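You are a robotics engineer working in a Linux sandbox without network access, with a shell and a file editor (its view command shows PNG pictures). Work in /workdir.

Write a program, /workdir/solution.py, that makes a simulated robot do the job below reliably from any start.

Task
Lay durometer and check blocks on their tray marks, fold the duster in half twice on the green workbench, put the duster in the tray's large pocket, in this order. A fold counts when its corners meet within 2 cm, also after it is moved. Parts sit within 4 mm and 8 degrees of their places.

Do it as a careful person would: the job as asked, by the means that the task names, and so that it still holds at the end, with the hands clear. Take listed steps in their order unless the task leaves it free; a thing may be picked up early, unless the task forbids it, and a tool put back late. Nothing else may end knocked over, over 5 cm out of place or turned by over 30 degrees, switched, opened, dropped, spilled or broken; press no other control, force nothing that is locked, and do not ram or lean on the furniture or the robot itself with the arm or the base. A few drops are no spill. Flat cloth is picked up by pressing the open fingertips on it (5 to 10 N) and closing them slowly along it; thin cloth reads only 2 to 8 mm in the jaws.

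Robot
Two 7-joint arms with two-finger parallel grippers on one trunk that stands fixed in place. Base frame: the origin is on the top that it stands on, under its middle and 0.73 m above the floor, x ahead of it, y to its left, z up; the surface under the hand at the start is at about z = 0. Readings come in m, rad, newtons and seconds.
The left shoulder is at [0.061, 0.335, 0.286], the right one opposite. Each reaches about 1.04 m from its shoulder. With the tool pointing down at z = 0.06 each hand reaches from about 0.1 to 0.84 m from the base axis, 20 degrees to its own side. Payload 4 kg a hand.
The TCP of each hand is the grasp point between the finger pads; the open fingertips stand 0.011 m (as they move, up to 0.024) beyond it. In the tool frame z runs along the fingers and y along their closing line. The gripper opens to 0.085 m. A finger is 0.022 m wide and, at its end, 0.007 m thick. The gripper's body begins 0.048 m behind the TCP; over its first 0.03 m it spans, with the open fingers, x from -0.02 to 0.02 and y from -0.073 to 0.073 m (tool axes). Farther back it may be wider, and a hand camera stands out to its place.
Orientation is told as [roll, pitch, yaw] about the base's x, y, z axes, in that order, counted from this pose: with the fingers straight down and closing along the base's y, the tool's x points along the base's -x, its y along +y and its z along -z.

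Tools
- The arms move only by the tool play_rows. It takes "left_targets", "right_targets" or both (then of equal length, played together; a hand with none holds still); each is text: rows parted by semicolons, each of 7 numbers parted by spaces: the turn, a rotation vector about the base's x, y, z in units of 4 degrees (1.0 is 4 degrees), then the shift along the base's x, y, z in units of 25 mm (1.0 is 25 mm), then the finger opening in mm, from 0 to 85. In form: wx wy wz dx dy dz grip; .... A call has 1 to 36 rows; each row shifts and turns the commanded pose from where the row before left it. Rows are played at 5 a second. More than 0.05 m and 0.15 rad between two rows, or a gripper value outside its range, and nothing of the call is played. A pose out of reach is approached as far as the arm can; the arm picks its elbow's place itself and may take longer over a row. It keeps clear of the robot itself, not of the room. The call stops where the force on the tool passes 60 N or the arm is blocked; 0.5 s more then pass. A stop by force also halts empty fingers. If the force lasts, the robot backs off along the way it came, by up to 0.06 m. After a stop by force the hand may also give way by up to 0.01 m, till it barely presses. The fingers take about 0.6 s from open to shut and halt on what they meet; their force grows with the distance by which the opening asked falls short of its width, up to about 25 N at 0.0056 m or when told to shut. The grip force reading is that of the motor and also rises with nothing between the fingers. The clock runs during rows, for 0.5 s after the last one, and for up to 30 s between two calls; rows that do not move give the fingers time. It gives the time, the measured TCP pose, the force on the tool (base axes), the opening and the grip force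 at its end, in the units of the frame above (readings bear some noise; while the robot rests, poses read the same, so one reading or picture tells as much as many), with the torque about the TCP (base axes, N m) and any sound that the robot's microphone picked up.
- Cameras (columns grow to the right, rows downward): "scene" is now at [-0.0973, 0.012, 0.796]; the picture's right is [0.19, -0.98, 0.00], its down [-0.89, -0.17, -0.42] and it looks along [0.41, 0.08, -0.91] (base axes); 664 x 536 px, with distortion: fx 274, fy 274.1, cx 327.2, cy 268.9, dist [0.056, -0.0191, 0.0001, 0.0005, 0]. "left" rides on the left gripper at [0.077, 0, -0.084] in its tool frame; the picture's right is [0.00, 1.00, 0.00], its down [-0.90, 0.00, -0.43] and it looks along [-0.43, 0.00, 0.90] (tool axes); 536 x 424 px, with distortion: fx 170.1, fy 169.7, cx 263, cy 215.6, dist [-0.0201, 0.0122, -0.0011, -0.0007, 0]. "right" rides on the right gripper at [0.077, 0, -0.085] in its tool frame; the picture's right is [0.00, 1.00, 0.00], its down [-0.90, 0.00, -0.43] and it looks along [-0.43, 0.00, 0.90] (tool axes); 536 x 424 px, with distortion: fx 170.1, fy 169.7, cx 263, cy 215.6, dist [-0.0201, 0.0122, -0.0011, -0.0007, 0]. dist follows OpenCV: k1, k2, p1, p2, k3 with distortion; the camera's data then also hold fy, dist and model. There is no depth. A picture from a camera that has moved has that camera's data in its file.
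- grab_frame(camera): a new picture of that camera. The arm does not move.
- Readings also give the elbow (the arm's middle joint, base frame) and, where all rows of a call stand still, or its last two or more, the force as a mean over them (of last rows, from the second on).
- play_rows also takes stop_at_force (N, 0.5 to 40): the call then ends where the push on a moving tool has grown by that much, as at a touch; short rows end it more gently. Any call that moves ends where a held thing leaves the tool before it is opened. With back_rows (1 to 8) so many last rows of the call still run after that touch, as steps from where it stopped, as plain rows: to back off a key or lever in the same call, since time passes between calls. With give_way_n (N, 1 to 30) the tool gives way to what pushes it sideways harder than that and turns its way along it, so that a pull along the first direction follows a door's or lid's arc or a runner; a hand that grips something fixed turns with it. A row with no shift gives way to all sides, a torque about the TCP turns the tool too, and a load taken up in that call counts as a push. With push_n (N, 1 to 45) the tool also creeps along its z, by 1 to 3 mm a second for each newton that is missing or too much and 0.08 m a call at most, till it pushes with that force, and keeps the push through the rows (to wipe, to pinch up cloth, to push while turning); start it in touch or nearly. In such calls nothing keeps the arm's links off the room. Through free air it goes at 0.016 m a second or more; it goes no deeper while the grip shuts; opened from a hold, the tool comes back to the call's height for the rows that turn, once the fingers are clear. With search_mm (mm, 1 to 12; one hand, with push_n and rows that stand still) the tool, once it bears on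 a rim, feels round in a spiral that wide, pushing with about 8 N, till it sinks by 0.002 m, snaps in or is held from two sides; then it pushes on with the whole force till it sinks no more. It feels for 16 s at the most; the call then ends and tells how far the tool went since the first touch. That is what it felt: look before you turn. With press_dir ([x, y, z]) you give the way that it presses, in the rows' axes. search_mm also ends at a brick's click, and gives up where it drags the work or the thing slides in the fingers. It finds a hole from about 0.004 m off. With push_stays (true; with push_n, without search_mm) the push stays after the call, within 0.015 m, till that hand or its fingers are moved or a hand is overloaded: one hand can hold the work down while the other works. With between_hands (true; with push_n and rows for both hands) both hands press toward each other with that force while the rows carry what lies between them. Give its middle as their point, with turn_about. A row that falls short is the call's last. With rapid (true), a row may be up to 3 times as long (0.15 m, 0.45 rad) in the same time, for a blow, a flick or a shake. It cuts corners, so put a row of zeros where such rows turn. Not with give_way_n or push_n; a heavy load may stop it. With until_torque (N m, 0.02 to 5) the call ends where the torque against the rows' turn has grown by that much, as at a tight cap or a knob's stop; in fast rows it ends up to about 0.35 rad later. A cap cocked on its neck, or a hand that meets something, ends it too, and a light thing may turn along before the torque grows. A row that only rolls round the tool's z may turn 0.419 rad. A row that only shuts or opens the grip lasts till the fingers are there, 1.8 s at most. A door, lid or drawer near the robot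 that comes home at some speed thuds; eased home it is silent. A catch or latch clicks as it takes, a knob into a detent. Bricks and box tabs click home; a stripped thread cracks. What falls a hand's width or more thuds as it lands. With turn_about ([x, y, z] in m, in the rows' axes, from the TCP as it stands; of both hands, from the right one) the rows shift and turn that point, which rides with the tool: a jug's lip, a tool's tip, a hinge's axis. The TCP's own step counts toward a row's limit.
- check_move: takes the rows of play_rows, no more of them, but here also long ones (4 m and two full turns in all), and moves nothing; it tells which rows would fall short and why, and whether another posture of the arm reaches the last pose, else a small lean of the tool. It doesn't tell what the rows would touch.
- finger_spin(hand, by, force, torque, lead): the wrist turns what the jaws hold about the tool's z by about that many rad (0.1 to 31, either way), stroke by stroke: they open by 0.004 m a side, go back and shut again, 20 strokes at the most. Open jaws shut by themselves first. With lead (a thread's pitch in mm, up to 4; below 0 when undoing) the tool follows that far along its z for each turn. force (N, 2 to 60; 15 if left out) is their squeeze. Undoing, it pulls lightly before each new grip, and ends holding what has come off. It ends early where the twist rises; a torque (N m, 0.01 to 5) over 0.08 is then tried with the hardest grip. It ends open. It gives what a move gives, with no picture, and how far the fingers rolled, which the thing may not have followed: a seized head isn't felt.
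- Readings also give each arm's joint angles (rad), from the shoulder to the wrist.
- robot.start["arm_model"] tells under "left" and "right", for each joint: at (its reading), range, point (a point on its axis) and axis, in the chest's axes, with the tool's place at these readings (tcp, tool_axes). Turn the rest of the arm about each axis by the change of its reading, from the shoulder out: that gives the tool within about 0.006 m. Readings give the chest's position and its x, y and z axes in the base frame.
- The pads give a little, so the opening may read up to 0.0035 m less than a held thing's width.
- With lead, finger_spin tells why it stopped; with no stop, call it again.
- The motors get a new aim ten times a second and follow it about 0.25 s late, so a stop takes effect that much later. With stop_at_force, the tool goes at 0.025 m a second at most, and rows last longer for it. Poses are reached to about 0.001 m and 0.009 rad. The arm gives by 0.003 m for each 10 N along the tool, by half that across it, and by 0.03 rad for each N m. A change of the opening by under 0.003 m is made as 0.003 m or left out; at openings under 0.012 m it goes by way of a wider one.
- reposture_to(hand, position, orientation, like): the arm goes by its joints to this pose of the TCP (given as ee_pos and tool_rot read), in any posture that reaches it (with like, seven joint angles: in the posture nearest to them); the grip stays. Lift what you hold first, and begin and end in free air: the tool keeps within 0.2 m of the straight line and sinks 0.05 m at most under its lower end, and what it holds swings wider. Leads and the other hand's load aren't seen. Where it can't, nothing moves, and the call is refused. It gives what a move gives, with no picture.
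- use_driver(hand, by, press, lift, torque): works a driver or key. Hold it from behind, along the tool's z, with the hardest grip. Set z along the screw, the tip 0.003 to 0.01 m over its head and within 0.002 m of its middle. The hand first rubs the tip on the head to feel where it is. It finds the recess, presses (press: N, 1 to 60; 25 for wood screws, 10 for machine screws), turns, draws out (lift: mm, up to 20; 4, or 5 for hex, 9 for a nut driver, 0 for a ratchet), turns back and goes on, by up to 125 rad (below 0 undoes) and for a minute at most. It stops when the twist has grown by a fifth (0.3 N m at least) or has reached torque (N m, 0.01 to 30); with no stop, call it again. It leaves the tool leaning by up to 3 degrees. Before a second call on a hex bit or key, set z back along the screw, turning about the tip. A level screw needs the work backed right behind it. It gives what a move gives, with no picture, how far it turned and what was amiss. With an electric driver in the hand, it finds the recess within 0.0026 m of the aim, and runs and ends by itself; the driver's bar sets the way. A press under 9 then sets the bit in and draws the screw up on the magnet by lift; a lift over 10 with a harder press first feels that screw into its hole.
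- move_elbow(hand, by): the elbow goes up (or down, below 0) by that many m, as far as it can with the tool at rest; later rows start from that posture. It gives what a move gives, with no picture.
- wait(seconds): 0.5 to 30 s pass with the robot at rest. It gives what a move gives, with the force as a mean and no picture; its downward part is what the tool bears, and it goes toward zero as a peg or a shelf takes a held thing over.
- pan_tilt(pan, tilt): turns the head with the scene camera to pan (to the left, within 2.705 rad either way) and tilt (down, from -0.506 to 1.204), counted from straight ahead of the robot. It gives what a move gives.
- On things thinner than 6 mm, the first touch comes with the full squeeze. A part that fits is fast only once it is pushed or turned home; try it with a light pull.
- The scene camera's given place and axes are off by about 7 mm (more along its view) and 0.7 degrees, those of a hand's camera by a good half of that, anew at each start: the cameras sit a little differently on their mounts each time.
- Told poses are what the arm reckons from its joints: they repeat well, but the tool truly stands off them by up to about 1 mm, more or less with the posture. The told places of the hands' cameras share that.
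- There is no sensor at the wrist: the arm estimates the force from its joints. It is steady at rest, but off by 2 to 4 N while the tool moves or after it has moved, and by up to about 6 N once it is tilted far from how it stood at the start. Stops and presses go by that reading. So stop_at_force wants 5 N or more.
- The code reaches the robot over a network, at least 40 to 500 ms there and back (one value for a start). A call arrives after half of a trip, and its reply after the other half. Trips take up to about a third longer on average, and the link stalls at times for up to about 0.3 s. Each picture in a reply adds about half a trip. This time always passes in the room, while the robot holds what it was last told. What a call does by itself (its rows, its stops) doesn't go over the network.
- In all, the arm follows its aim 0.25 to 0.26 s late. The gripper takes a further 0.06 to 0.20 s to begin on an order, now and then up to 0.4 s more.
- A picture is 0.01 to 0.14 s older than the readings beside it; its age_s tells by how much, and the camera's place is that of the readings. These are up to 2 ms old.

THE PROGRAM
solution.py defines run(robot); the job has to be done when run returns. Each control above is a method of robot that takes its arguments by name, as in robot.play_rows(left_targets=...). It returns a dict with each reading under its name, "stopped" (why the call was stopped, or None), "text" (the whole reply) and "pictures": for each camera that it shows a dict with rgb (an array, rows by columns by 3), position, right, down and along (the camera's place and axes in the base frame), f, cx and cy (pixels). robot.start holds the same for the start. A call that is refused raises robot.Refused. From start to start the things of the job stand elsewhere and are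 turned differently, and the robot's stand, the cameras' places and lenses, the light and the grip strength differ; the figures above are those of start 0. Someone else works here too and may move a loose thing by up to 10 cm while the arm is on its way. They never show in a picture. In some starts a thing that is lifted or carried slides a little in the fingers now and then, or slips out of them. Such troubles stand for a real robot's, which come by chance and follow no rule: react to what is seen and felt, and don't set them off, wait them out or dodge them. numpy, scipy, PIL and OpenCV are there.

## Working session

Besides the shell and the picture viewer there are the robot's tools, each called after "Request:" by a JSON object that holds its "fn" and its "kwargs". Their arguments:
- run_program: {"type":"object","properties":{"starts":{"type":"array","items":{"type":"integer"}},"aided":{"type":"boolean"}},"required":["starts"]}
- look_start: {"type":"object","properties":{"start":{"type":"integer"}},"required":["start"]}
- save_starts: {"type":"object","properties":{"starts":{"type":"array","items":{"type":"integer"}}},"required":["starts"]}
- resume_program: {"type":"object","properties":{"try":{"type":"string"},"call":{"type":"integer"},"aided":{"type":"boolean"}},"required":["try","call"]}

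Start 0 reads:
t: 0.0
left_ee_pos: [0.4494, 0.0958, 0.2583]
left_tool_rot: [0.0, 0.002, 0.001]
left_contact_force: [0.0, 0.0, 0.0]
left_wrist_torque: [0.0, 0.0, 0.0]
left_width: 0.0851
left_grasp_force: 0.0
left_joint angles: [0.204, 0.438, -0.501, 1.517, 0.216, 1.243, 2.405]
left_elbow: [0.2329, 0.3, 0.668]
right_ee_pos: [0.4622, -0.2863, 0.3003]
right_tool_rot: [0.0, -0.002, 0.0]
right_contact_force: [0.0, 0.0, 0.0]
right_wrist_torque: [0.0, 0.0, 0.0]
right_width: 0.0851
right_grasp_force: 0.1
right_joint angles: [-0.738, 0.649, -1.473, 1.573, 0.648, 1.51, 2.386]
right_elbow: [0.237, -0.506, 0.6249]
chest position: [-0.0, 0.0, 0.2859]
chest axes: [[1.0, 0.0004, 0.0], [-0.0004, 1.0, 0.0], [0.0, 0.0, 1.0]]
head pan, tilt: [0.188, 1.14]
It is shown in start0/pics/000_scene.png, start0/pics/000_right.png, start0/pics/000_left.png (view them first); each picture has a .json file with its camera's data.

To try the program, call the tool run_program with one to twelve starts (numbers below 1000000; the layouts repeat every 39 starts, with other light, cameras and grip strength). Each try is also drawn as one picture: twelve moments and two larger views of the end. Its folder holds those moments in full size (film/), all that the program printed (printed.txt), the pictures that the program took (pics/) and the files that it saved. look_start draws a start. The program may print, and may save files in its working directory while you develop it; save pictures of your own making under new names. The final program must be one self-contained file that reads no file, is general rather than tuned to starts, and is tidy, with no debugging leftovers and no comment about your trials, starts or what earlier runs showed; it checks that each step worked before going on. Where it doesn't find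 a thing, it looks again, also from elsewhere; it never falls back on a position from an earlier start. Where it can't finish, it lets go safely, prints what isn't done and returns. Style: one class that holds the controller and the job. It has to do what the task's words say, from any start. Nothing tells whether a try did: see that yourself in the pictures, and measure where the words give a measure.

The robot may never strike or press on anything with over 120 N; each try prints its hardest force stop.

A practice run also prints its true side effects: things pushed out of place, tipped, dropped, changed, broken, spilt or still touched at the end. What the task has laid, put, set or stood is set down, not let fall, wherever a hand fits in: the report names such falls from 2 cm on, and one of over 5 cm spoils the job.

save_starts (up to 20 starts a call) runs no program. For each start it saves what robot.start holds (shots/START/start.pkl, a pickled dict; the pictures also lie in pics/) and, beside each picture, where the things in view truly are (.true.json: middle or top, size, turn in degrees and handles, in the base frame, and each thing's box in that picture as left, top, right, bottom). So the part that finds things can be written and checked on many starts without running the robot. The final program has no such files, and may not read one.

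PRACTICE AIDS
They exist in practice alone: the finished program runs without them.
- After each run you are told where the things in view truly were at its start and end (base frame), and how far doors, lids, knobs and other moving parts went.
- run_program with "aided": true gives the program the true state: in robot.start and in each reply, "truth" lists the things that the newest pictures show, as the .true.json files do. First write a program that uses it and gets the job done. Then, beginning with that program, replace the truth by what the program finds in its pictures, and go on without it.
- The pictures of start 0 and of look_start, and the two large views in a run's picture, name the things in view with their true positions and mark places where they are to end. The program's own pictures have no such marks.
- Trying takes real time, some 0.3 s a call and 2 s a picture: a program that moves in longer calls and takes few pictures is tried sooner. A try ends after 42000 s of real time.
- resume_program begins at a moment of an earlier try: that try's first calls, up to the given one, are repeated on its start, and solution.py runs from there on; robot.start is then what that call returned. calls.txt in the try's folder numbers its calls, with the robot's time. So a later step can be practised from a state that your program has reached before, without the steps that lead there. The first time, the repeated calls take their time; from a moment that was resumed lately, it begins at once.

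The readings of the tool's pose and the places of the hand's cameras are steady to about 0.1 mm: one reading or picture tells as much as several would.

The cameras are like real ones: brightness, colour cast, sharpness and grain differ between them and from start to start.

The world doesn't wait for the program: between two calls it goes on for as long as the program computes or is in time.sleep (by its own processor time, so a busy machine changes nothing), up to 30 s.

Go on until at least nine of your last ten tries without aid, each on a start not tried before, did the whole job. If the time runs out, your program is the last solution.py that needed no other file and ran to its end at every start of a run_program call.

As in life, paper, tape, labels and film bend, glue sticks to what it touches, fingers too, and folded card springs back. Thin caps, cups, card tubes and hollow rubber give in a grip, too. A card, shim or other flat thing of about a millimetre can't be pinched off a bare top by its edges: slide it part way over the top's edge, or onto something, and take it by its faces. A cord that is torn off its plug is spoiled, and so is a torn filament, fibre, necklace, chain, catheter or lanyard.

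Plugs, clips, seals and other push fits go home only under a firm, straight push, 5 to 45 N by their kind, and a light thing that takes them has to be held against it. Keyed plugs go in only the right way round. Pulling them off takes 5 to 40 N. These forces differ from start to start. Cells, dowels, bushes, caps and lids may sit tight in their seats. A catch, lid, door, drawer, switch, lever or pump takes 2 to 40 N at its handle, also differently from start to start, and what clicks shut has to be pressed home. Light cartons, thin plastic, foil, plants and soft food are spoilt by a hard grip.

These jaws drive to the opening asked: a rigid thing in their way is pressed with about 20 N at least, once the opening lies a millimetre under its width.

```bash
cd /workdir; ls -laR . | head -50; cat start0/pics/*.json; nproc; free -g; python3 -V; python3 -c "import cv2, scipy, numpy; print(cv2.__version__, scipy.__version__, numpy.__version__)"
```

```text
.:
total 16
drwxr-xr-x  4 agent agent 4096 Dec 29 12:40 .
drwxr-xr-x 22 root  root  4096 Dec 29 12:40 ..
drwxr-xr-x  2 agent agent 4096 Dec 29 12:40 pics
drwxr-xr-x  3 agent agent 4096 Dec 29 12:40 start0

./pics:
total 8
drwxr-xr-x 2 agent agent 4096 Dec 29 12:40 .
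drwxr-xr-x 4 agent agent 4096 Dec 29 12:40 ..

./start0:
total 12
drwxr-xr-x 3 agent agent 4096 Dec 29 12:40 .
drwxr-xr-x 4 agent agent 4096 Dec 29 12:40 ..
drwxr-xr-x 2 agent agent 4096 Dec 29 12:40 pics

./start0/pics:
total 1144
drwxr-xr-x 2 agent agent   4096 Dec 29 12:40 .
drwxr-xr-x 3 agent agent   4096 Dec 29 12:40 ..
-rw-r--r-- 1 agent agent    274 Jan  1  1970 000_left.json
-rw-r--r-- 1 agent agent 274277 Jan  1  1970 000_left.png
-rw-r--r-- 1 agent agent    277 Jan  1  1970 000_right.json
-rw-r--r-- 1 agent agent 319145 Jan  1  1970 000_right.png
-rw-r--r-- 1 agent agent    274 Jan  1  1970 000_scene.json
-rw-r--r-- 1 agent agent 552993 Jan  1  1970 000_scene.png
{"position": [0.3732, 0.0957, 0.3435], "right": [-0.0013, 1.0, -0.0004], "down": [0.9033, 0.0014, 0.429], "along": [0.429, 0.0002, -0.9033], "f": 170.1, "cx": 263.0, "cy": 215.6, "fy": 169.7, "dist": [-0.0201, 0.0122, -0.0011, -0.0007, 0], "model": "radial", "age_s": 0.047}{"position": [0.385, -0.2874, 0.3841], "right": [-0.0008, 1.0, -0.0007], "down": [0.9025, 0.0009, 0.4307], "along": [0.4307, -0.0003, -0.9025], "f": 170.1, "cx": 263.0, "cy": 215.6, "fy": 169.7, "dist": [-0.0201, 0.0122, -0.0011, -0.0007, 0], "model": "radial", "age_s": 0.031}{"position": [-0.0973, 0.012, 0.796], "right": [0.1886, -0.9821, 0.0], "down": [-0.8921, -0.1713, -0.4182], "along": [0.4107, 0.0789, -0.9084], "f": 274.0, "cx": 327.2, "cy": 268.9, "fy": 274.1, "dist": [0.056, -0.0191, 0.0001, 0.0005, 0], "model": "radial", "age_s": 0.046}2
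               total        used        free      shared  buff/cache   available
Mem:               3           0           3           0           0           3
Swap:              0           0           0
Python 3.13.15
4.12.0 1.16.1 2.3.5
```

View /workdir/start0/pics/000_scene.png

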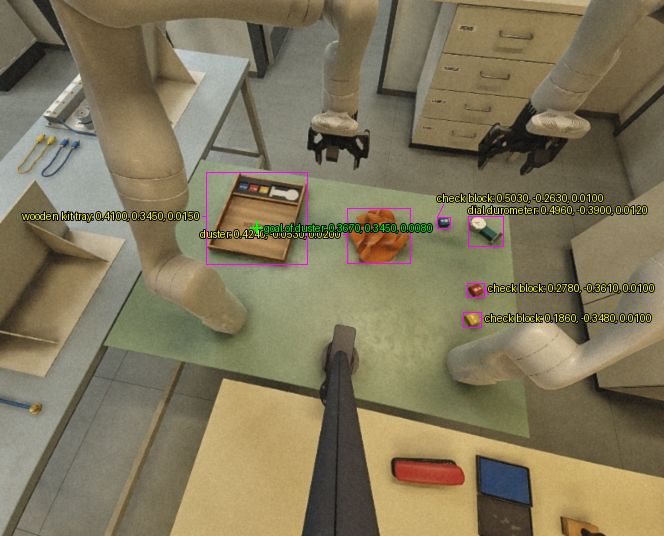

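View /workdir/start0/pics/000_left.png

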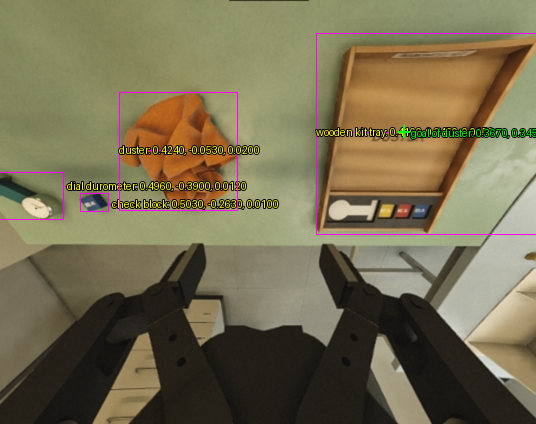

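View /workdir/start0/pics/000_right.png

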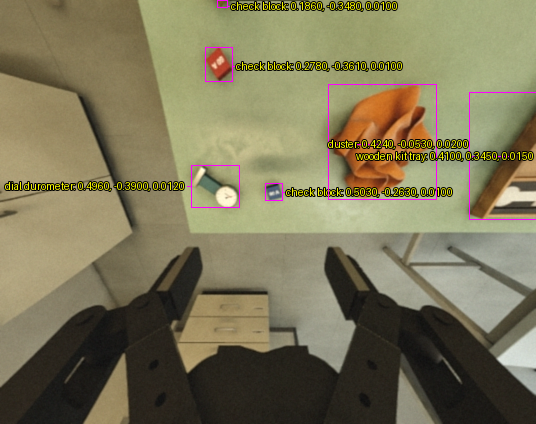

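Request:
{"fn": "save_starts", "kwargs": {"starts": [0,1,2,3,4,5,6,7,8,9,10,11,12,13,14,15,16,17,18,19]}}

```text
shots/0: start.pkl, pics/000_scene.true.json, pics/000_right.true.json, pics/000_left.true.json
shots/1: start.pkl, pics/000_scene.true.json, pics/000_right.true.json, pics/000_left.true.json
shots/2: start.pkl, pics/000_scene.true.json, pics/000_right.true.json, pics/000_left.true.json
shots/3: start.pkl, pics/000_scene.true.json, pics/000_right.true.json, pics/000_left.true.json
shots/4: start.pkl, pics/000_scene.true.json, pics/000_right.true.json, pics/000_left.true.json
shots/5: start.pkl, pics/000_scene.true.json, pics/000_right.true.json, pics/000_left.true.json
shots/6: start.pkl, pics/000_scene.true.json, pics/000_right.true.json, pics/000_left.true.json
shots/7: start.pkl, pics/000_scene.true.json, pics/000_right.true.json, pics/000_left.true.json
shots/8: start.pkl, pics/000_scene.true.json, pics/000_right.true.json, pics/000_left.true.json
shots/9: start.pkl, pics/000_scene.true.json, pics/000_right.true.json, pics/000_left.true.json
shots/10: start.pkl, pics/000_scene.true.json, pics/000_right.true.json, pics/000_left.true.json
shots/11: start.pkl, pics/000_scene.true.json, pics/000_right.true.json, pics/000_left.true.json
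shots/12: start.pkl, pics/000_scene.true.json, pics/000_right.true.json, pics/000_left.true.json
shots/13: start.pkl, pics/000_scene.true.json, pics/000_right.true.json, pics/000_left.true.json
shots/14: start.pkl, pics/000_scene.true.json, pics/000_right.true.json, pics/000_left.true.json
shots/15: start.pkl, pics/000_scene.true.json, pics/000_right.true.json, pics/000_left.true.json
shots/16: start.pkl, pics/000_scene.true.json, pics/000_right.true.json, pics/000_left.true.json
shots/17: start.pkl, pics/000_scene.true.json, pics/000_right.true.json, pics/000_left.true.json
shots/18: start.pkl, pics/000_scene.true.json, pics/000_right.true.json, pics/000_left.true.json
shots/19: start.pkl, pics/000_scene.true.json, pics/000_right.true.json, pics/000_left.true.json
```

Request:
{"fn": "save_starts", "kwargs": {"starts": [20,21,22,23,24,25,26,27,28,29,30,31,32,33,34,35,36,37,38]}}

```text
shots/20: start.pkl, pics/000_scene.true.json, pics/000_right.true.json, pics/000_left.true.json
shots/21: start.pkl, pics/000_scene.true.json, pics/000_right.true.json, pics/000_left.true.json
shots/22: start.pkl, pics/000_scene.true.json, pics/000_right.true.json, pics/000_left.true.json
shots/23: start.pkl, pics/000_scene.true.json, pics/000_right.true.json, pics/000_left.true.json
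shots/24: start.pkl, pics/000_scene.true.json, pics/000_right.true.json, pics/000_left.true.json
shots/25: start.pkl, pics/000_scene.true.json, pics/000_right.true.json, pics/000_left.true.json
shots/26: start.pkl, pics/000_scene.true.json, pics/000_right.true.json, pics/000_left.true.json
shots/27: start.pkl, pics/000_scene.true.json, pics/000_right.true.json, pics/000_left.true.json
shots/28: start.pkl, pics/000_scene.true.json, pics/000_right.true.json, pics/000_left.true.json
shots/29: start.pkl, pics/000_scene.true.json, pics/000_right.true.json, pics/000_left.true.json
shots/30: start.pkl, pics/000_scene.true.json, pics/000_right.true.json, pics/000_left.true.json
shots/31: start.pkl, pics/000_scene.true.json, pics/000_right.true.json, pics/000_left.true.json
shots/32: start.pkl, pics/000_scene.true.json, pics/000_right.true.json, pics/000_left.true.json
shots/33: start.pkl, pics/000_scene.true.json, pics/000_right.true.json, pics/000_left.true.json
shots/34: start.pkl, pics/000_scene.true.json, pics/000_right.true.json, pics/000_left.true.json
shots/35: start.pkl, pics/000_scene.true.json, pics/000_right.true.json, pics/000_left.true.json
shots/36: start.pkl, pics/000_scene.true.json, pics/000_right.true.json, pics/000_left.true.json
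shots/37: start.pkl, pics/000_scene.true.json, pics/000_right.true.json, pics/000_left.true.json
shots/38: start.pkl, pics/000_scene.true.json, pics/000_right.true.json, pics/000_left.true.json
```

```bash
cd /workdir; ls -R shots/0; cat shots/0/pics/000_scene.true.json; echo; cat shots/0/pics/000_left.true.json; python3 -c "
import pickle
d=pickle.load(open('shots/0/start.pkl','rb'))
for k,v in d.items():
    if k=='pictures':
        for c,p in v.items(): print(c,{a:(b.shape if hasattr(b,'shape') else b) for a,b in p.items()})
    else: print(k,repr(v))
"
```

```text
shots/0:
pics
start.pkl

shots/0/pics:
000_left.json
000_left.png
000_left.true.json
000_right.json
000_right.png
000_right.true.json
000_scene.json
000_scene.png
000_scene.true.json
{"time_s": 0.0, "things": [{"name": "dial durometer", "centre": [0.496, -0.39, 0.012], "size": [0.103, 0.05, 0.024], "yaw": -127.0, "tilt": 0, "foot_top_z": [0.0, 0.024], "box": [468, 216, 503, 246]}, {"name": "check block", "centre": [0.186, -0.348, 0.01], "size": [0.03, 0.03, 0.02], "yaw": -147.0, "tilt": 0, "foot_top_z": [0.0, 0.02], "box": [463, 312, 481, 327]}, {"name": "check block", "centre": [0.278, -0.361, 0.01], "size": [0.03, 0.03, 0.02], "yaw": -57.0, "tilt": 0, "foot_top_z": [0.0, 0.02], "box": [467, 283, 484, 297]}, {"name": "check block", "centre": [0.503, -0.263, 0.01], "size": [0.03, 0.03, 0.02], "yaw": 106.0, "tilt": 0, "foot_top_z": [0.0, 0.02], "box": [437, 217, 450, 228]}, {"name": "duster", "centre": [0.424, -0.053, 0.02], "corners": [[0.31, -0.016, 0.018], [0.398, -0.152, 0.001], [0.523, -0.041, 0.001], [0.409, 0.049, 0.017]], "top_z": 0.055, "own_corners": [[0.507, -0.083, 0.021], [0.476, 0.027, 0.001], [0.422, -0.005, 0.033], [0.398, -0.152, 0.001]], "lies_open": 0.25, "box": [347, 208, 410, 263]}, {"name":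 "green workbench", "top": [0.27, 0.083, 0.0], "size": [1.105, 0.68], "yaw": 90.0}, {"name": "tray's large pocket", "top": [0.367, 0.345, 0.008], "size": [0.234, 0.208], "yaw": 90.0}, {"name": "wooden kit tray", "centre": [0.41, 0.345, 0.015], "size": [0.25, 0.31, 0.03], "yaw": 90.0, "tilt": 0, "foot_top_z": [0.0, 0.03], "box": [206, 172, 307, 264]}]}
{"time_s": 0.0, "things": [{"name": "dial durometer", "centre": [0.496, -0.39, 0.012], "size": [0.103, 0.05, 0.024], "yaw": -127.0, "tilt": 0, "foot_top_z": [0.0, 0.024], "box": [-15, 172, 63, 219]}, {"name": "check block", "centre": [0.186, -0.348, 0.01], "size": [0.03, 0.03, 0.02], "yaw": -147.0, "tilt": 0, "foot_top_z": [0.0, 0.02]}, {"name": "check block", "centre": [0.278, -0.361, 0.01], "size": [0.03, 0.03, 0.02], "yaw": -57.0, "tilt": 0, "foot_top_z": [0.0, 0.02]}, {"name": "check block", "centre": [0.503, -0.263, 0.01], "size": [0.03, 0.03, 0.02], "yaw": 106.0, "tilt": 0, "foot_top_z": [0.0, 0.02], "box": [80, 193, 108, 211]}, {"name": "duster", "centre": [0.424, -0.053, 0.02], "corners": [[0.31, -0.016, 0.018], [0.398, -0.152, 0.001], [0.523, -0.041, 0.001], [0.409, 0.049, 0.017]], "top_z": 0.055, "own_corners": [[0.507, -0.083, 0.021], [0.476, 0.027, 0.001], [0.422, -0.005, 0.033], [0.398, -0.152, 0.001]], "lies_open": 0.25, "box": [119, 92, 237, 210]}, {"name": "green workbench", "top": [0.27, 0.083, 0.0], "size": [1.105, 0.68], "yaw": 90.0}, {"name": "tray's large pocket", "top": [0.367, 0.345, 0.008], "size": [0.234, 0.208], "yaw": 90.0}, {"name": "wooden kit tray", "centre": [0.41, 0.345, 0.015], "size": [0.25, 0.31, 0.03], "yaw": 90.0, "tilt": 0, "foot_top_z": [0.0, 0.03], "box": [316, 33, 545, 234]}]}stopped None
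text 't: 0.0\nleft_ee_pos: [0.4494, 0.0958, 0.2583]\nleft_tool_rot: [0.0, 0.002, 0.001]\nleft_contact_force: [0.0, 0.0, 0.0]\nleft_wrist_torque: [0.0, 0.0, 0.0]\nleft_width: 0.0851\nleft_grasp_force: 0.0\nleft_joint angles: [0.204, 0.438, -0.501, 1.517, 0.216, 1.243, 2.405]\nleft_elbow: [0.2329, 0.3, 0.668]\nright_ee_pos: [0.4622, -0.2863, 0.3003]\nright_tool_rot: [0.0, -0.002, 0.0]\nright_contact_force: [0.0, 0.0, 0.0]\nright_wrist_torque: [0.0, 0.0, 0.0]\nright_width: 0.0851\nright_grasp_force: 0.1\nright_joint angles: [-0.738, 0.649, -1.473, 1.573, 0.648, 1.51, 2.386]\nright_elbow: [0.237, -0.506, 0.6249]\nchest position: [-0.0, 0.0, 0.2859]\nchest axes: [[1.0, 0.0004, 0.0], [-0.0004, 1.0, 0.0], [0.0, 0.0, 1.0]]\nhead pan, tilt: [0.188, 1.14]'
t 0.0
left_ee_pos [0.4494, 0.0958, 0.2583]
left_tool_rot [0.0, 0.002, 0.001]
left_contact_force [0.0, 0.0, 0.0]
left_wrist_torque [0.0, 0.0, 0.0]
left_width 0.0851
left_grasp_force 0.0
left_joint angles [0.204, 0.438, -0.501, 1.517, 0.216, 1.243, 2.405]
left_elbow [0.2329, 0.3, 0.668]
right_ee_pos [0.4622, -0.2863, 0.3003]
right_tool_rot [0.0, -0.002, 0.0]
right_contact_force [0.0, 0.0, 0.0]
right_wrist_torque [0.0, 0.0, 0.0]
right_width 0.0851
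right_grasp_force 0.1
right_joint angles [-0.738, 0.649, -1.473, 1.573, 0.648, 1.51, 2.386]
right_elbow [0.237, -0.506, 0.6249]
chest position [-0.0, 0.0, 0.2859]
chest axes [[1.0, 0.0004, 0.0], [-0.0004, 1.0, 0.0], [0.0, 0.0, 1.0]]
head pan, tilt [0.188, 1.14]
scene {'position': (3,), 'right': (3,), 'down': (3,), 'along': (3,), 'f': 274.0, 'cx': 327.2, 'cy': 268.9, 'fy': 274.1, 'dist': (5,), 'model': 'radial', 'age_s': 0.046, 'rgb': (536, 664, 3)}
right {'position': (3,), 'right': (3,), 'down': (3,), 'along': (3,), 'f': 170.1, 'cx': 263.0, 'cy': 215.6, 'fy': 169.7, 'dist': (5,), 'model': 'radial', 'age_s': 0.031, 'rgb': (424, 536, 3)}
left {'position': (3,), 'right': (3,), 'down': (3,), 'along': (3,), 'f': 170.1, 'cx': 263.0, 'cy': 215.6, 'fy': 169.7, 'dist': (5,), 'model': 'radial', 'age_s': 0.047, 'rgb': (424, 536, 3)}
arm_model {'left': {'at': [0.20508, 0.43895, -0.50073, 1.51669, 0.21712, 1.24285, 2.40489], 'range': [[-3.05433, 3.05433], [-2.19911, 2.19911], [-3.05433, 3.05433], [0.03491, 2.53073], [-3.05433, 3.05433], [-2.04204, 2.04204], [-3.05433, 3.05433]], 'point': [[0.06, 0.33, -0.1283], [0.0611, 0.3353, 0.0], [0.1499, 0.3233, 0.1905], [0.2336, 0.3002, 0.3822], [0.3759, 0.1628, 0.3162], [0.4501, 0.0954, 0.2819], [0.4498, 0.0954, 0.1145]], 'axis': [[0.0, 0.0, -1.0], [0.2036, 0.9791, 0.0], [0.416, -0.0865, 0.9052], [0.6041, 0.7704, -0.204], [0.7012, -0.6355, -0.3232], [0.6714, 0.7411, -0.0002], [-0.001, 0.0007, -1.0]], 'slides': [False, False, False, False, False, False, False], 'tcp': [0.4496, 0.0955, -0.0276], 'tool_axes': [[-1.0, -0.0005, 0.001], [-0.0005, 1.0, 0.0007], [-0.001, 0.0007, -1.0]]}, 'right': {'at': [-0.7381, 0.64926, -1.47288, 1.57254, 0.64717, 1.50936, 2.38587], 'range': [[-3.05433, 3.05433], [-2.19911, 2.19911], [-3.05433, 3.05433], [0.03491, 2.53073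], [-3.05433, 3.05433], [-2.04204, 2.04204], [-3.05433, 3.05433]], 'point': [[0.06, -0.33, -0.1283], [0.0564, -0.334, 0.0], [0.1462, -0.4243, 0.1676], [0.237, -0.506, 0.339], [0.385, -0.3594, 0.3303], [0.4619, -0.2868, 0.3239], [0.4619, -0.2866, 0.1564]], 'axis': [[0.0, 0.0, 1.0], [0.6728, 0.7398, 0.0], [-0.4472, 0.4067, -0.7966], [-0.5208, 0.6057, 0.6016], [-0.7264, -0.6846, 0.0604], [-0.6859, 0.7277, -0.0003], [-0.001, -0.0005, 1.0]], 'slides': [False, False, False, False, False, False, False], 'tcp': [0.4621, -0.2865, 0.0144], 'tool_axes': [[-1.0, 0.0, -0.001], [0.0, 1.0, 0.0005], [0.001, 0.0005, -1.0]]}}
```

```bash
cd /workdir; python3 -c "
import json
for s in range(39):
    th={}
    for c in ['scene','left','right']:
        d=json.load(open(f'shots/{s}/pics/000_{c}.true.json'))
        if c=='scene': T=d['things']
    print('--',s)
    for t in T:
        if t['name']=='duster': print('  duster',t['centre'],t['top_z'],t['lies_open'],t['own_corners'])
        else: print('  ',t['name'],t.get('centre',t.get('top')),t['size'],t['yaw'])
"

```

```text
-- 0
   dial durometer [0.496, -0.39, 0.012] [0.103, 0.05, 0.024] -127.0
   check block [0.186, -0.348, 0.01] [0.03, 0.03, 0.02] -147.0
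   check block [0.278, -0.361, 0.01] [0.03, 0.03, 0.02] -57.0
   check block [0.503, -0.263, 0.01] [0.03, 0.03, 0.02] 106.0
  duster [0.424, -0.053, 0.02] 0.055 0.25 [[0.507, -0.083, 0.021], [0.476, 0.027, 0.001], [0.422, -0.005, 0.033], [0.398, -0.152, 0.001]]
   green workbench [0.27, 0.083, 0.0] [1.105, 0.68] 90.0
   tray's large pocket [0.367, 0.345, 0.008] [0.234, 0.208] 90.0
   wooden kit tray [0.41, 0.345, 0.015] [0.25, 0.31, 0.03] 90.0
-- 1
   dial durometer [0.224, -0.268, 0.012] [0.103, 0.05, 0.024] -125.0
   check block [0.483, -0.281, 0.01] [0.03, 0.03, 0.02] 13.0
   check block [0.556, -0.268, 0.01] [0.03, 0.03, 0.02] -35.0
   check block [0.372, -0.202, 0.01] [0.03, 0.03, 0.02] 148.0
  duster [0.405, -0.043, 0.018] 0.066 0.36 [[0.502, -0.046, 0.021], [0.406, 0.041, 0.001], [0.3, 0.073, 0.001], [0.411, -0.181, 0.001]]
   green workbench [0.27, 0.083, 0.0] [1.105, 0.68] 90.0
   tray's large pocket [0.367, 0.345, 0.008] [0.234, 0.208] 90.0
   wooden kit tray [0.41, 0.345, 0.015] [0.25, 0.31, 0.03] 90.0
-- 2
   dial durometer [0.191, -0.134, 0.012] [0.103, 0.05, 0.024] -142.0
   check block [0.419, -0.275, 0.01] [0.03, 0.03, 0.02] 104.0
   check block [0.329, -0.188, 0.01] [0.03, 0.03, 0.02] -104.0
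   check block [0.331, -0.252, 0.01] [0.03, 0.03, 0.02] -56.0
  duster [0.338, 0.043, 0.019] 0.066 0.27 [[0.427, 0.015, 0.016], [0.369, 0.114, 0.001], [0.335, 0.111, 0.022], [0.277, -0.044, 0.001]]
   green workbench [0.22, 0.133, 0.0] [1.105, 0.68] 90.0
   tray's large pocket [0.317, 0.395, 0.008] [0.234, 0.208] 90.0
   wooden kit tray [0.36, 0.395, 0.015] [0.25, 0.31, 0.03] 90.0
-- 3
   dial durometer [0.494, -0.393, 0.012] [0.103, 0.05, 0.024] -132.0
   check block [0.257, -0.625, 0.01] [0.03, 0.03, 0.02] -8.0
   check block [0.347, -0.488, 0.01] [0.03, 0.03, 0.02] 139.0
   check block [0.265, -0.446, 0.01] [0.03, 0.03, 0.02] 168.0
  duster [0.347, -0.229, 0.022] 0.061 0.24 [[0.438, -0.24, 0.014], [0.325, -0.144, 0.001], [0.362, -0.191, 0.05], [0.364, -0.315, 0.001]]
   green workbench [0.27, -0.117, 0.0] [1.105, 0.68] 90.0
   tray's large pocket [0.367, 0.145, 0.008] [0.234, 0.208] 90.0
   wooden kit tray [0.41, 0.145, 0.015] [0.25, 0.31, 0.03] 90.0
-- 4
   dial durometer [0.403, -0.268, 0.012] [0.103, 0.05, 0.024] 8.0
   check block [0.3, -0.376, 0.01] [0.03, 0.03, 0.02] -178.0
   check block [0.396, -0.467, 0.01] [0.03, 0.03, 0.02] -98.0
   check block [0.167, -0.357, 0.01] [0.03, 0.03, 0.02] 100.0
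  duster [0.303, -0.104, 0.02] 0.065 0.32 [[0.389, -0.113, 0.023], [0.359, -0.02, 0.017], [0.257, 0.027, 0.002], [0.288, -0.201, 0.001]]
   green workbench [0.17, -0.017, 0.0] [1.105, 0.68] 90.0
   tray's large pocket [0.267, 0.245, 0.008] [0.234, 0.208] 90.0
-- 5
   dial durometer [0.396, -0.267, 0.012] [0.103, 0.05, 0.024] -164.0
   check block [0.279, -0.371, 0.01] [0.03, 0.03, 0.02] 172.0
   check block [0.433, -0.072, 0.01] [0.03, 0.03, 0.02] 152.0
   check block [0.513, -0.305, 0.01] [0.03, 0.03, 0.02] 175.0
  duster [0.301, 0.092, 0.02] 0.06 0.32 [[0.393, 0.083, 0.004], [0.363, 0.17, 0.02], [0.298, 0.221, 0.003], [0.284, 0.012, 0.002]]
   green workbench [0.22, 0.133, 0.0] [1.105, 0.68] 90.0
   tray's large pocket [0.317, 0.395, 0.008] [0.234, 0.208] 90.0
   wooden kit tray [0.36, 0.395, 0.015] [0.25, 0.31, 0.03] 90.0
-- 6
   dial durometer [0.426, -0.451, 0.012] [0.103, 0.05, 0.024] 30.0
   check block [0.335, -0.345, 0.01] [0.03, 0.03, 0.02] -139.0
   check block [0.472, -0.536, 0.01] [0.03, 0.03, 0.02] -126.0
   check block [0.228, -0.381, 0.01] [0.03, 0.03, 0.02] -108.0
  duster [0.292, -0.188, 0.019] 0.06 0.31 [[0.403, -0.204, 0.006], [0.301, -0.119, 0.001], [0.253, -0.069, 0.008], [0.282, -0.255, 0.003]]
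   green workbench [0.22, -0.068, 0.0] [1.105, 0.68] 90.0
   tray's large pocket [0.317, 0.195, 0.008] [0.234, 0.208] 90.0
   wooden kit tray [0.36, 0.195, 0.015] [0.25, 0.31, 0.03] 90.0
-- 7
   dial durometer [0.422, -0.378, 0.012] [0.103, 0.05, 0.024] -93.0
   check block [0.534, -0.198, 0.01] [0.03, 0.03, 0.02] 164.0
   check block [0.218, -0.328, 0.01] [0.03, 0.03, 0.02] 52.0
   check block [0.478, -0.199, 0.01] [0.03, 0.03, 0.02] -149.0
  duster [0.397, -0.001, 0.017] 0.06 0.36 [[0.485, -0.051, 0.027], [0.494, 0.058, 0.018], [0.374, 0.154, 0.001], [0.355, -0.081, 0.001]]
   green workbench [0.27, 0.083, 0.0] [1.105, 0.68] 90.0
   tray's large pocket [0.367, 0.345, 0.008] [0.234, 0.208] 90.0
   wooden kit tray [0.41, 0.345, 0.015] [0.25, 0.31, 0.03] 90.0
-- 8
   dial durometer [0.414, -0.071, 0.012] [0.103, 0.05, 0.024] -19.0
   check block [0.142, -0.119, 0.01] [0.03, 0.03, 0.02] -116.0
   check block [0.343, -0.361, 0.01] [0.03, 0.03, 0.02] -8.0
   check block [0.326, -0.256, 0.01] [0.03, 0.03, 0.02] 65.0
  duster [0.306, 0.076, 0.019] 0.061 0.27 [[0.373, 0.022, 0.011], [0.369, 0.17, 0.022], [0.337, 0.142, 0.01], [0.275, -0.035, 0.001]]
   green workbench [0.17, 0.133, 0.0] [1.105, 0.68] 90.0
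   tray's large pocket [0.267, 0.395, 0.008] [0.234, 0.208] 90.0
   wooden kit tray [0.31, 0.395, 0.015] [0.25, 0.31, 0.03] 90.0
-- 9
   dial durometer [0.375, -0.397, 0.012] [0.103, 0.05, 0.024] 25.0
   check block [0.139, -0.3, 0.01] [0.03, 0.03, 0.02] -72.0
   check block [0.428, -0.229, 0.01] [0.03, 0.03, 0.02] 89.0
   check block [0.355, -0.21, 0.01] [0.03, 0.03, 0.02] -7.0
  duster [0.274, 0.012, 0.019] 0.066 0.3 [[0.351, -0.032, 0.028], [0.296, 0.082, 0.001], [0.253, 0.142, 0.006], [0.263, -0.067, 0.001]]
   green workbench [0.17, 0.083, 0.0] [1.105, 0.68] 90.0
   tray's large pocket [0.267, 0.345, 0.008] [0.234, 0.208] 90.0
   wooden kit tray [0.31, 0.345, 0.015] [0.25, 0.31, 0.03] 90.0
-- 10
   dial durometer [0.272, -0.349, 0.012] [0.103, 0.05, 0.024] -77.0
   check block [0.361, -0.084, 0.01] [0.03, 0.03, 0.02] -68.0
   check block [0.205, -0.192, 0.01] [0.03, 0.03, 0.02] 179.0
   check block [0.203, -0.296, 0.01] [0.03, 0.03, 0.02] 102.0
  duster [0.311, 0.037, 0.023] 0.069 0.27 [[0.407, 0.022, 0.001], [0.296, 0.108, 0.001], [0.245, 0.137, 0.007], [0.34, -0.046, 0.001]]
   green workbench [0.17, 0.133, 0.0] [1.105, 0.68] 90.0
   tray's large pocket [0.267, 0.395, 0.008] [0.234, 0.208] 90.0
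   wooden kit tray [0.31, 0.395, 0.015] [0.25, 0.31, 0.03] 90.0
-- 11
   dial durometer [0.498, -0.263, 0.012] [0.103, 0.05, 0.024] 50.0
   check block [0.429, -0.135, 0.01] [0.03, 0.03, 0.02] 69.0
   check block [0.326, -0.348, 0.01] [0.03, 0.03, 0.02] -13.0
   check block [0.247, -0.256, 0.01] [0.03, 0.03, 0.02] 39.0
  duster [0.305, 0.073, 0.02] 0.063 0.3 [[0.397, 0.071, 0.02], [0.321, 0.151, 0.001], [0.262, 0.2, 0.003], [0.303, -0.025, 0.001]]
   green workbench [0.22, 0.132, 0.0] [1.105, 0.68] 90.0
   tray's large pocket [0.317, 0.395, 0.008] [0.234, 0.208] 90.0
   wooden kit tray [0.36, 0.395, 0.015] [0.25, 0.31, 0.03] 90.0
-- 12
   dial durometer [0.463, -0.308, 0.012] [0.103, 0.05, 0.024] 39.0
   check block [0.276, -0.277, 0.01] [0.03, 0.03, 0.02] -57.0
   check block [0.354, -0.186, 0.01] [0.03, 0.03, 0.02] 173.0
   check block [0.322, -0.339, 0.01] [0.03, 0.03, 0.02] 22.0
  duster [0.281, 0.08, 0.021] 0.071 0.26 [[0.385, 0.063, 0.001], [0.286, 0.169, 0.001], [0.327, 0.143, 0.039], [0.276, 0.001, 0.001]]
   green workbench [0.22, 0.133, 0.0] [1.105, 0.68] 90.0
   tray's large pocket [0.317, 0.395, 0.008] [0.234, 0.208] 90.0
   wooden kit tray [0.36, 0.395, 0.015] [0.25, 0.31, 0.03] 90.0
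-- 13
   dial durometer [0.394, -0.573, 0.012] [0.103, 0.05, 0.024] -22.0
   check block [0.238, -0.598, 0.01] [0.03, 0.03, 0.02] 136.0
   check block [0.252, -0.418, 0.01] [0.03, 0.03, 0.02] 124.0
   check block [0.44, -0.437, 0.01] [0.03, 0.03, 0.02] -34.0
  duster [0.269, -0.259, 0.021] 0.062 0.24 [[0.355, -0.272, 0.021], [0.279, -0.18, 0.001], [0.308, -0.208, 0.048], [0.229, -0.349, 0.001]]
   green workbench [0.17, -0.117, 0.0] [1.105, 0.68] 90.0
   tray's large pocket [0.267, 0.145, 0.008] [0.234, 0.208] 90.0
   wooden kit tray [0.31, 0.145, 0.015] [0.25, 0.31, 0.03] 90.0
-- 14
   dial durometer [0.415, -0.364, 0.012] [0.103, 0.05, 0.024] -81.0
   check block [0.394, -0.274, 0.01] [0.03, 0.03, 0.02] 26.0
   check block [0.168, -0.395, 0.01] [0.03, 0.03, 0.02] -73.0
   check block [0.347, -0.456, 0.01] [0.03, 0.03, 0.02] 66.0
  duster [0.378, -0.036, 0.021] 0.063 0.29 [[0.463, -0.039, 0.008], [0.362, 0.07, 0.002], [0.31, 0.082, 0.006], [0.411, -0.123, 0.001]]
   green workbench [0.22, 0.033, 0.0] [1.105, 0.68] 90.0
   tray's large pocket [0.317, 0.295, 0.008] [0.234, 0.208] 90.0
   wooden kit tray [0.36, 0.295, 0.015] [0.25, 0.31, 0.03] 90.0
-- 15
   dial durometer [0.408, -0.506, 0.012] [0.103, 0.05, 0.024] -15.0
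   check block [0.25, -0.515, 0.01] [0.03, 0.03, 0.02] 33.0
   check block [0.221, -0.438, 0.01] [0.03, 0.03, 0.02] 64.0
   check block [0.505, -0.56, 0.01] [0.03, 0.03, 0.02] -65.0
  duster [0.325, -0.139, 0.021] 0.068 0.24 [[0.411, -0.173, 0.022], [0.357, -0.067, 0.001], [0.351, -0.078, 0.04], [0.309, -0.235, 0.001]]
   green workbench [0.22, -0.068, 0.0] [1.105, 0.68] 90.0
   tray's large pocket [0.317, 0.195, 0.008] [0.234, 0.208] 90.0
   wooden kit tray [0.36, 0.195, 0.015] [0.25, 0.31, 0.03] 90.0
-- 16
   dial durometer [0.479, -0.152, 0.012] [0.103, 0.05, 0.024] -123.0
   check block [0.438, -0.333, 0.01] [0.03, 0.03, 0.02] 144.0
   check block [0.304, -0.264, 0.01] [0.03, 0.03, 0.02] 24.0
   check block [0.152, -0.265, 0.01] [0.03, 0.03, 0.02] -49.0
  duster [0.359, -0.047, 0.021] 0.062 0.25 [[0.448, -0.062, 0.024], [0.357, 0.031, 0.001], [0.38, 0.03, 0.038], [0.35, -0.183, 0.001]]
   green workbench [0.22, 0.033, 0.0] [1.105, 0.68] 90.0
   tray's large pocket [0.317, 0.295, 0.008] [0.234, 0.208] 90.0
   wooden kit tray [0.36, 0.295, 0.015] [0.25, 0.31, 0.03] 90.0
-- 17
   dial durometer [0.463, -0.251, 0.012] [0.103, 0.05, 0.024] 47.0
   check block [0.517, -0.344, 0.01] [0.03, 0.03, 0.02] 123.0
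   check block [0.292, -0.38, 0.01] [0.03, 0.03, 0.02] 60.0
   check block [0.508, -0.102, 0.01] [0.03, 0.03, 0.02] -38.0
  duster [0.309, 0.024, 0.023] 0.065 0.2 [[0.399, 0.01, 0.016], [0.309, 0.097, 0.001], [0.349, 0.107, 0.034], [0.309, -0.085, 0.001]]
   green workbench [0.27, 0.133, 0.0] [1.105, 0.68] 90.0
   tray's large pocket [0.367, 0.395, 0.008] [0.234, 0.208] 90.0
   wooden kit tray [0.41, 0.395, 0.015] [0.25, 0.31, 0.03] 90.0
-- 18
   dial durometer [0.324, -0.291, 0.012] [0.103, 0.05, 0.024] -152.0
   check block [0.173, -0.321, 0.01] [0.03, 0.03, 0.02] -92.0
   check block [0.487, -0.173, 0.01] [0.03, 0.03, 0.02] -73.0
   check block [0.303, -0.453, 0.01] [0.03, 0.03, 0.02] -36.0
  duster [0.347, -0.074, 0.019] 0.059 0.27 [[0.42, -0.113, 0.032], [0.432, -0.019, 0.013], [0.375, -0.006, 0.024], [0.313, -0.164, 0.001]]
   green workbench [0.22, -0.017, 0.0] [1.105, 0.68] 90.0
   tray's large pocket [0.317, 0.245, 0.008] [0.234, 0.208] 90.0
   wooden kit tray [0.36, 0.245, 0.015] [0.25, 0.31, 0.03] 90.0
-- 19
   dial durometer [0.439, -0.252, 0.012] [0.103, 0.05, 0.024] 132.0
   check block [0.458, -0.131, 0.01] [0.03, 0.03, 0.02] 39.0
   check block [0.434, -0.353, 0.01] [0.03, 0.03, 0.02] -68.0
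   check block [0.311, -0.282, 0.01] [0.03, 0.03, 0.02] 52.0
  duster [0.263, -0.015, 0.021] 0.062 0.22 [[0.334, -0.056, 0.029], [0.305, 0.046, 0.001], [0.306, 0.067, 0.001], [0.232, -0.103, 0.001]]
   green workbench [0.22, 0.083, 0.0] [1.105, 0.68] 90.0
   tray's large pocket [0.317, 0.345, 0.008] [0.234, 0.208] 90.0
   wooden kit tray [0.36, 0.345, 0.015] [0.25, 0.31, 0.03] 90.0
-- 20
   dial durometer [0.474, -0.214, 0.012] [0.103, 0.05, 0.024] 73.0
   check block [0.433, -0.378, 0.01] [0.03, 0.03, 0.02] 65.0
   check block [0.369, -0.187, 0.01] [0.03, 0.03, 0.02] -65.0
   check block [0.503, -0.341, 0.01] [0.03, 0.03, 0.02] -62.0
  duster [0.253, -0.005, 0.022] 0.066 0.25 [[0.336, -0.011, 0.025], [0.258, 0.085, 0.001], [0.28, 0.043, 0.064], [0.234, -0.109, 0.002]]
   green workbench [0.22, 0.133, 0.0] [1.105, 0.68] 90.0
   tray's large pocket [0.317, 0.395, 0.008] [0.234, 0.208] 90.0
   wooden kit tray [0.36, 0.395, 0.015] [0.25, 0.31, 0.03] 90.0
-- 21
   dial durometer [0.475, -0.419, 0.012] [0.103, 0.05, 0.024] -115.0
   check block [0.505, -0.314, 0.01] [0.03, 0.03, 0.02] 109.0
   check block [0.239, -0.374, 0.01] [0.03, 0.03, 0.02] 98.0
   check block [0.301, -0.272, 0.01] [0.03, 0.03, 0.02] 66.0
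  duster [0.289, -0.093, 0.021] 0.061 0.26 [[0.373, -0.144, 0.021], [0.32, 0.0, 0.001], [0.318, -0.058, 0.007], [0.229, -0.184, 0.002]]
   green workbench [0.22, 0.033, 0.0] [1.105, 0.68] 90.0
   tray's large pocket [0.317, 0.295, 0.008] [0.234, 0.208] 90.0
   wooden kit tray [0.36, 0.295, 0.015] [0.25, 0.31, 0.03] 90.0
-- 22
   dial durometer [0.363, -0.257, 0.012] [0.103, 0.05, 0.024] -106.0
   check block [0.501, -0.231, 0.01] [0.03, 0.03, 0.02] -127.0
   check block [0.466, -0.361, 0.01] [0.03, 0.03, 0.02] 92.0
   check block [0.568, -0.164, 0.01] [0.03, 0.03, 0.02] -93.0
  duster [0.365, 0.011, 0.019] 0.054 0.31 [[0.409, -0.087, 0.014], [0.421, 0.081, 0.001], [0.403, 0.13, 0.005], [0.281, -0.081, 0.001]]
   green workbench [0.27, 0.083, 0.0] [1.105, 0.68] 90.0
   tray's large pocket [0.367, 0.345, 0.008] [0.234, 0.208] 90.0
   wooden kit tray [0.41, 0.345, 0.015] [0.25, 0.31, 0.03] 90.0
-- 23
   dial durometer [0.468, -0.364, 0.012] [0.103, 0.05, 0.024] 12.0
   check block [0.291, -0.229, 0.01] [0.03, 0.03, 0.02] -11.0
   check block [0.333, -0.303, 0.01] [0.03, 0.03, 0.02] 102.0
   check block [0.265, -0.38, 0.01] [0.03, 0.03, 0.02] -74.0
  duster [0.311, -0.094, 0.02] 0.067 0.33 [[0.409, -0.111, 0.028], [0.341, -0.015, 0.001], [0.247, 0.049, 0.002], [0.295, -0.196, 0.001]]
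   green workbench [0.22, 0.033, 0.0] [1.105, 0.68] 90.0
   tray's large pocket [0.317, 0.295, 0.008] [0.234, 0.208] 90.0
-- 24
   dial durometer [0.429, -0.205, 0.012] [0.103, 0.05, 0.024] -94.0
   check block [0.314, -0.225, 0.01] [0.03, 0.03, 0.02] 171.0
   check block [0.313, -0.337, 0.01] [0.03, 0.03, 0.02] 148.0
   check block [0.381, -0.436, 0.01] [0.03, 0.03, 0.02] -130.0
  duster [0.322, -0.079, 0.021] 0.065 0.22 [[0.415, -0.088, 0.017], [0.322, -0.018, 0.001], [0.331, 0.013, 0.021], [0.301, -0.183, 0.001]]
   green workbench [0.17, 0.033, 0.0] [1.105, 0.68] 90.0
   tray's large pocket [0.267, 0.295, 0.008] [0.234, 0.208] 90.0
   wooden kit tray [0.31, 0.295, 0.015] [0.25, 0.31, 0.03] 90.0
-- 25
   dial durometer [0.489, -0.342, 0.012] [0.103, 0.05, 0.024] 23.0
   check block [0.538, -0.211, 0.01] [0.03, 0.03, 0.02] -134.0
   check block [0.237, -0.142, 0.01] [0.03, 0.03, 0.02] 72.0
   check block [0.58, -0.286, 0.01] [0.03, 0.03, 0.02] 168.0
  duster [0.393, -0.009, 0.02] 0.065 0.26 [[0.476, -0.036, 0.031], [0.423, 0.062, 0.001], [0.368, 0.119, 0.001], [0.347, -0.108, 0.003]]
   green workbench [0.27, 0.083, 0.0] [1.105, 0.68] 90.0
   tray's large pocket [0.367, 0.345, 0.008] [0.234, 0.208] 90.0
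   wooden kit tray [0.41, 0.345, 0.015] [0.25, 0.31, 0.03] 90.0
-- 26
   dial durometer [0.496, -0.171, 0.012] [0.103, 0.05, 0.024] 88.0
   check block [0.238, -0.311, 0.01] [0.03, 0.03, 0.02] -66.0
   check block [0.423, -0.234, 0.01] [0.03, 0.03, 0.02] 178.0
   check block [0.146, -0.289, 0.01] [0.03, 0.03, 0.02] 139.0
  duster [0.324, -0.036, 0.02] 0.061 0.27 [[0.407, -0.076, 0.001], [0.372, 0.033, 0.009], [0.336, 0.021, 0.015], [0.232, -0.116, 0.001]]
   green workbench [0.22, 0.033, 0.0] [1.105, 0.68] 90.0
   tray's large pocket [0.317, 0.295, 0.008] [0.234, 0.208] 90.0
   wooden kit tray [0.36, 0.295, 0.015] [0.25, 0.31, 0.03] 90.0
-- 27
   dial durometer [0.466, -0.346, 0.012] [0.103, 0.05, 0.024] 78.0
   check block [0.558, -0.229, 0.01] [0.03, 0.03, 0.02] -36.0
   check block [0.224, -0.204, 0.01] [0.03, 0.03, 0.02] -119.0
   check block [0.499, -0.163, 0.01] [0.03, 0.03, 0.02] -67.0
  duster [0.379, -0.078, 0.02] 0.067 0.29 [[0.478, -0.089, 0.023], [0.384, -0.005, 0.001], [0.312, 0.032, 0.001], [0.373, -0.188, 0.001]]
   green workbench [0.27, 0.083, 0.0] [1.105, 0.68] 90.0
   tray's large pocket [0.367, 0.345, 0.008] [0.234, 0.208] 90.0
   wooden kit tray [0.41, 0.345, 0.015] [0.25, 0.31, 0.03] 90.0
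-- 28
   dial durometer [0.379, -0.421, 0.012] [0.103, 0.05, 0.024] 175.0
   check block [0.201, -0.264, 0.01] [0.03, 0.03, 0.02] 73.0
   check block [0.437, -0.166, 0.01] [0.03, 0.03, 0.02] -42.0
   check block [0.477, -0.237, 0.01] [0.03, 0.03, 0.02] -41.0
  duster [0.415, -0.084, 0.022] 0.07 0.26 [[0.496, -0.102, 0.02], [0.462, 0.004, 0.022], [0.422, 0.008, 0.005], [0.393, -0.199, 0.001]]
   green workbench [0.27, 0.083, 0.0] [1.105, 0.68] 90.0
   tray's large pocket [0.367, 0.345, 0.008] [0.234, 0.208] 90.0
   wooden kit tray [0.41, 0.345, 0.015] [0.25, 0.31, 0.03] 90.0
-- 29
   dial durometer [0.502, -0.127, 0.012] [0.103, 0.05, 0.024] 87.0
   check block [0.524, -0.274, 0.01] [0.03, 0.03, 0.02] 59.0
   check block [0.403, -0.143, 0.01] [0.03, 0.03, 0.02] -58.0
   check block [0.183, -0.223, 0.01] [0.03, 0.03, 0.02] -21.0
  duster [0.405, 0.032, 0.024] 0.065 0.25 [[0.471, -0.014, 0.032], [0.461, 0.124, 0.001], [0.452, 0.077, 0.051], [0.334, -0.075, 0.001]]
   green workbench [0.27, 0.083, 0.0] [1.105, 0.68] 90.0
   tray's large pocket [0.367, 0.345, 0.008] [0.234, 0.208] 90.0
   wooden kit tray [0.41, 0.345, 0.015] [0.25, 0.31, 0.03] 90.0
-- 30
   dial durometer [0.415, -0.38, 0.012] [0.103, 0.05, 0.024] -83.0
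   check block [0.562, -0.306, 0.01] [0.03, 0.03, 0.02] -12.0
   check block [0.226, -0.22, 0.01] [0.03, 0.03, 0.02] 86.0
   check block [0.19, -0.428, 0.01] [0.03, 0.03, 0.02] -117.0
  duster [0.37, 0.05, 0.019] 0.058 0.26 [[0.47, 0.063, 0.018], [0.359, 0.123, 0.001], [0.365, 0.153, 0.011], [0.391, -0.056, 0.001]]
   green workbench [0.27, 0.083, 0.0] [1.105, 0.68] 90.0
   tray's large pocket [0.367, 0.345, 0.008] [0.234, 0.208] 90.0
   wooden kit tray [0.41, 0.345, 0.015] [0.25, 0.31, 0.03] 90.0
-- 31
   dial durometer [0.346, -0.279, 0.012] [0.103, 0.05, 0.024] 36.0
   check block [0.453, -0.045, 0.01] [0.03, 0.03, 0.02] 39.0
   check block [0.394, -0.372, 0.01] [0.03, 0.03, 0.02] -82.0
   check block [0.448, -0.104, 0.01] [0.03, 0.03, 0.02] -98.0
  duster [0.364, 0.054, 0.021] 0.062 0.28 [[0.448, 0.025, 0.024], [0.402, 0.137, 0.007], [0.355, 0.18, 0.001], [0.35, -0.022, 0.001]]
   green workbench [0.22, 0.133, 0.0] [1.105, 0.68] 90.0
   tray's large pocket [0.317, 0.395, 0.008] [0.234, 0.208] 90.0
   wooden kit tray [0.36, 0.395, 0.015] [0.25, 0.31, 0.03] 90.0
-- 32
   dial durometer [0.462, -0.359, 0.012] [0.103, 0.05, 0.024] -179.0
   check block [0.401, -0.237, 0.01] [0.03, 0.03, 0.02] -151.0
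   check block [0.204, -0.247, 0.01] [0.03, 0.03, 0.02] -9.0
   check block [0.447, -0.16, 0.01] [0.03, 0.03, 0.02] -158.0
  duster [0.38, 0.073, 0.022] 0.07 0.24 [[0.466, 0.052, 0.003], [0.364, 0.162, 0.001], [0.385, 0.146, 0.03], [0.396, -0.044, 0.001]]
   green workbench [0.22, 0.132, 0.0] [1.105, 0.68] 90.0
   tray's large pocket [0.317, 0.395, 0.008] [0.234, 0.208] 90.0
   wooden kit tray [0.36, 0.395, 0.015] [0.25, 0.31, 0.03] 90.0
-- 33
   dial durometer [0.34, -0.356, 0.012] [0.103, 0.05, 0.024] 116.0
   check block [0.439, -0.26, 0.01] [0.03, 0.03, 0.02] -27.0
   check block [0.257, -0.219, 0.01] [0.03, 0.03, 0.02] 22.0
   check block [0.439, -0.337, 0.01] [0.03, 0.03, 0.02] -144.0
  duster [0.297, -0.008, 0.021] 0.058 0.25 [[0.395, -0.012, 0.018], [0.337, 0.088, 0.022], [0.319, 0.066, 0.004], [0.282, -0.119, 0.001]]
   green workbench [0.17, 0.083, 0.0] [1.105, 0.68] 90.0
   tray's large pocket [0.267, 0.345, 0.008] [0.234, 0.208] 90.0
   wooden kit tray [0.31, 0.345, 0.015] [0.25, 0.31, 0.03] 90.0
-- 34
   dial durometer [0.363, -0.175, 0.012] [0.103, 0.05, 0.024] -42.0
   check block [0.464, -0.078, 0.01] [0.03, 0.03, 0.02] 19.0
   check block [0.467, -0.205, 0.01] [0.03, 0.03, 0.02] 10.0
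   check block [0.41, -0.374, 0.01] [0.03, 0.03, 0.02] -117.0
  duster [0.378, 0.036, 0.02] 0.055 0.25 [[0.461, 0.028, 0.007], [0.358, 0.103, 0.001], [0.391, 0.101, 0.043], [0.385, -0.098, 0.001]]
   green workbench [0.22, 0.132, 0.0] [1.105, 0.68] 90.0
   tray's large pocket [0.317, 0.395, 0.008] [0.234, 0.208] 90.0
   wooden kit tray [0.36, 0.395, 0.015] [0.25, 0.31, 0.03] 90.0
-- 35
   dial durometer [0.383, -0.288, 0.012] [0.103, 0.05, 0.024] -71.0
   check block [0.53, -0.229, 0.01] [0.03, 0.03, 0.02] 120.0
   check block [0.388, -0.396, 0.01] [0.03, 0.03, 0.02] 158.0
   check block [0.466, -0.262, 0.01] [0.03, 0.03, 0.02] 173.0
  duster [0.279, 0.033, 0.02] 0.058 0.25 [[0.376, 0.045, 0.023], [0.275, 0.113, 0.001], [0.304, 0.107, 0.008], [0.287, -0.088, 0.001]]
   green workbench [0.22, 0.083, 0.0] [1.105, 0.68] 90.0
   tray's large pocket [0.317, 0.345, 0.008] [0.234, 0.208] 90.0
   wooden kit tray [0.36, 0.345, 0.015] [0.25, 0.31, 0.03] 90.0
-- 36
   dial durometer [0.44, -0.649, 0.012] [0.103, 0.05, 0.024] -4.0
   check block [0.185, -0.476, 0.01] [0.03, 0.03, 0.02] -151.0
   check block [0.47, -0.423, 0.01] [0.03, 0.03, 0.02] -166.0
   check block [0.394, -0.47, 0.01] [0.03, 0.03, 0.02] -53.0
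  duster [0.351, -0.303, 0.02] 0.061 0.24 [[0.441, -0.325, 0.016], [0.369, -0.231, 0.001], [0.379, -0.225, 0.001], [0.301, -0.401, 0.001]]
   green workbench [0.22, -0.167, 0.0] [1.105, 0.68] 90.0
   tray's large pocket [0.317, 0.095, 0.008] [0.234, 0.208] 90.0
   wooden kit tray [0.36, 0.095, 0.015] [0.25, 0.31, 0.03] 90.0
-- 37
   dial durometer [0.423, -0.337, 0.012] [0.103, 0.05, 0.024] -22.0
   check block [0.274, -0.477, 0.01] [0.03, 0.03, 0.02] -26.0
   check block [0.397, -0.507, 0.01] [0.03, 0.03, 0.02] 41.0
   check block [0.349, -0.44, 0.01] [0.03, 0.03, 0.02] 109.0
  duster [0.394, -0.092, 0.019] 0.061 0.31 [[0.476, -0.128, 0.029], [0.422, 0.0, 0.024], [0.378, 0.045, 0.001], [0.381, -0.182, 0.004]]
   green workbench [0.22, -0.017, 0.0] [1.105, 0.68] 90.0
   tray's large pocket [0.317, 0.245, 0.008] [0.234, 0.208] 90.0
   wooden kit tray [0.36, 0.245, 0.015] [0.25, 0.31, 0.03] 90.0
-- 38
   dial durometer [0.188, -0.373, 0.012] [0.103, 0.05, 0.024] -168.0
   check block [0.429, -0.419, 0.01] [0.03, 0.03, 0.02] -56.0
   check block [0.355, -0.245, 0.01] [0.03, 0.03, 0.02] -150.0
   check block [0.42, -0.295, 0.01] [0.03, 0.03, 0.02] 167.0
  duster [0.399, -0.038, 0.02] 0.061 0.28 [[0.478, -0.093, 0.017], [0.486, 0.047, 0.025], [0.427, -0.019, 0.05], [0.355, -0.103, 0.001]]
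   green workbench [0.22, 0.033, 0.0] [1.105, 0.68] 90.0
   tray's large pocket [0.317, 0.295, 0.008] [0.234, 0.208] 90.0
   wooden kit tray [0.36, 0.295, 0.015] [0.25, 0.31, 0.03] 90.0
```

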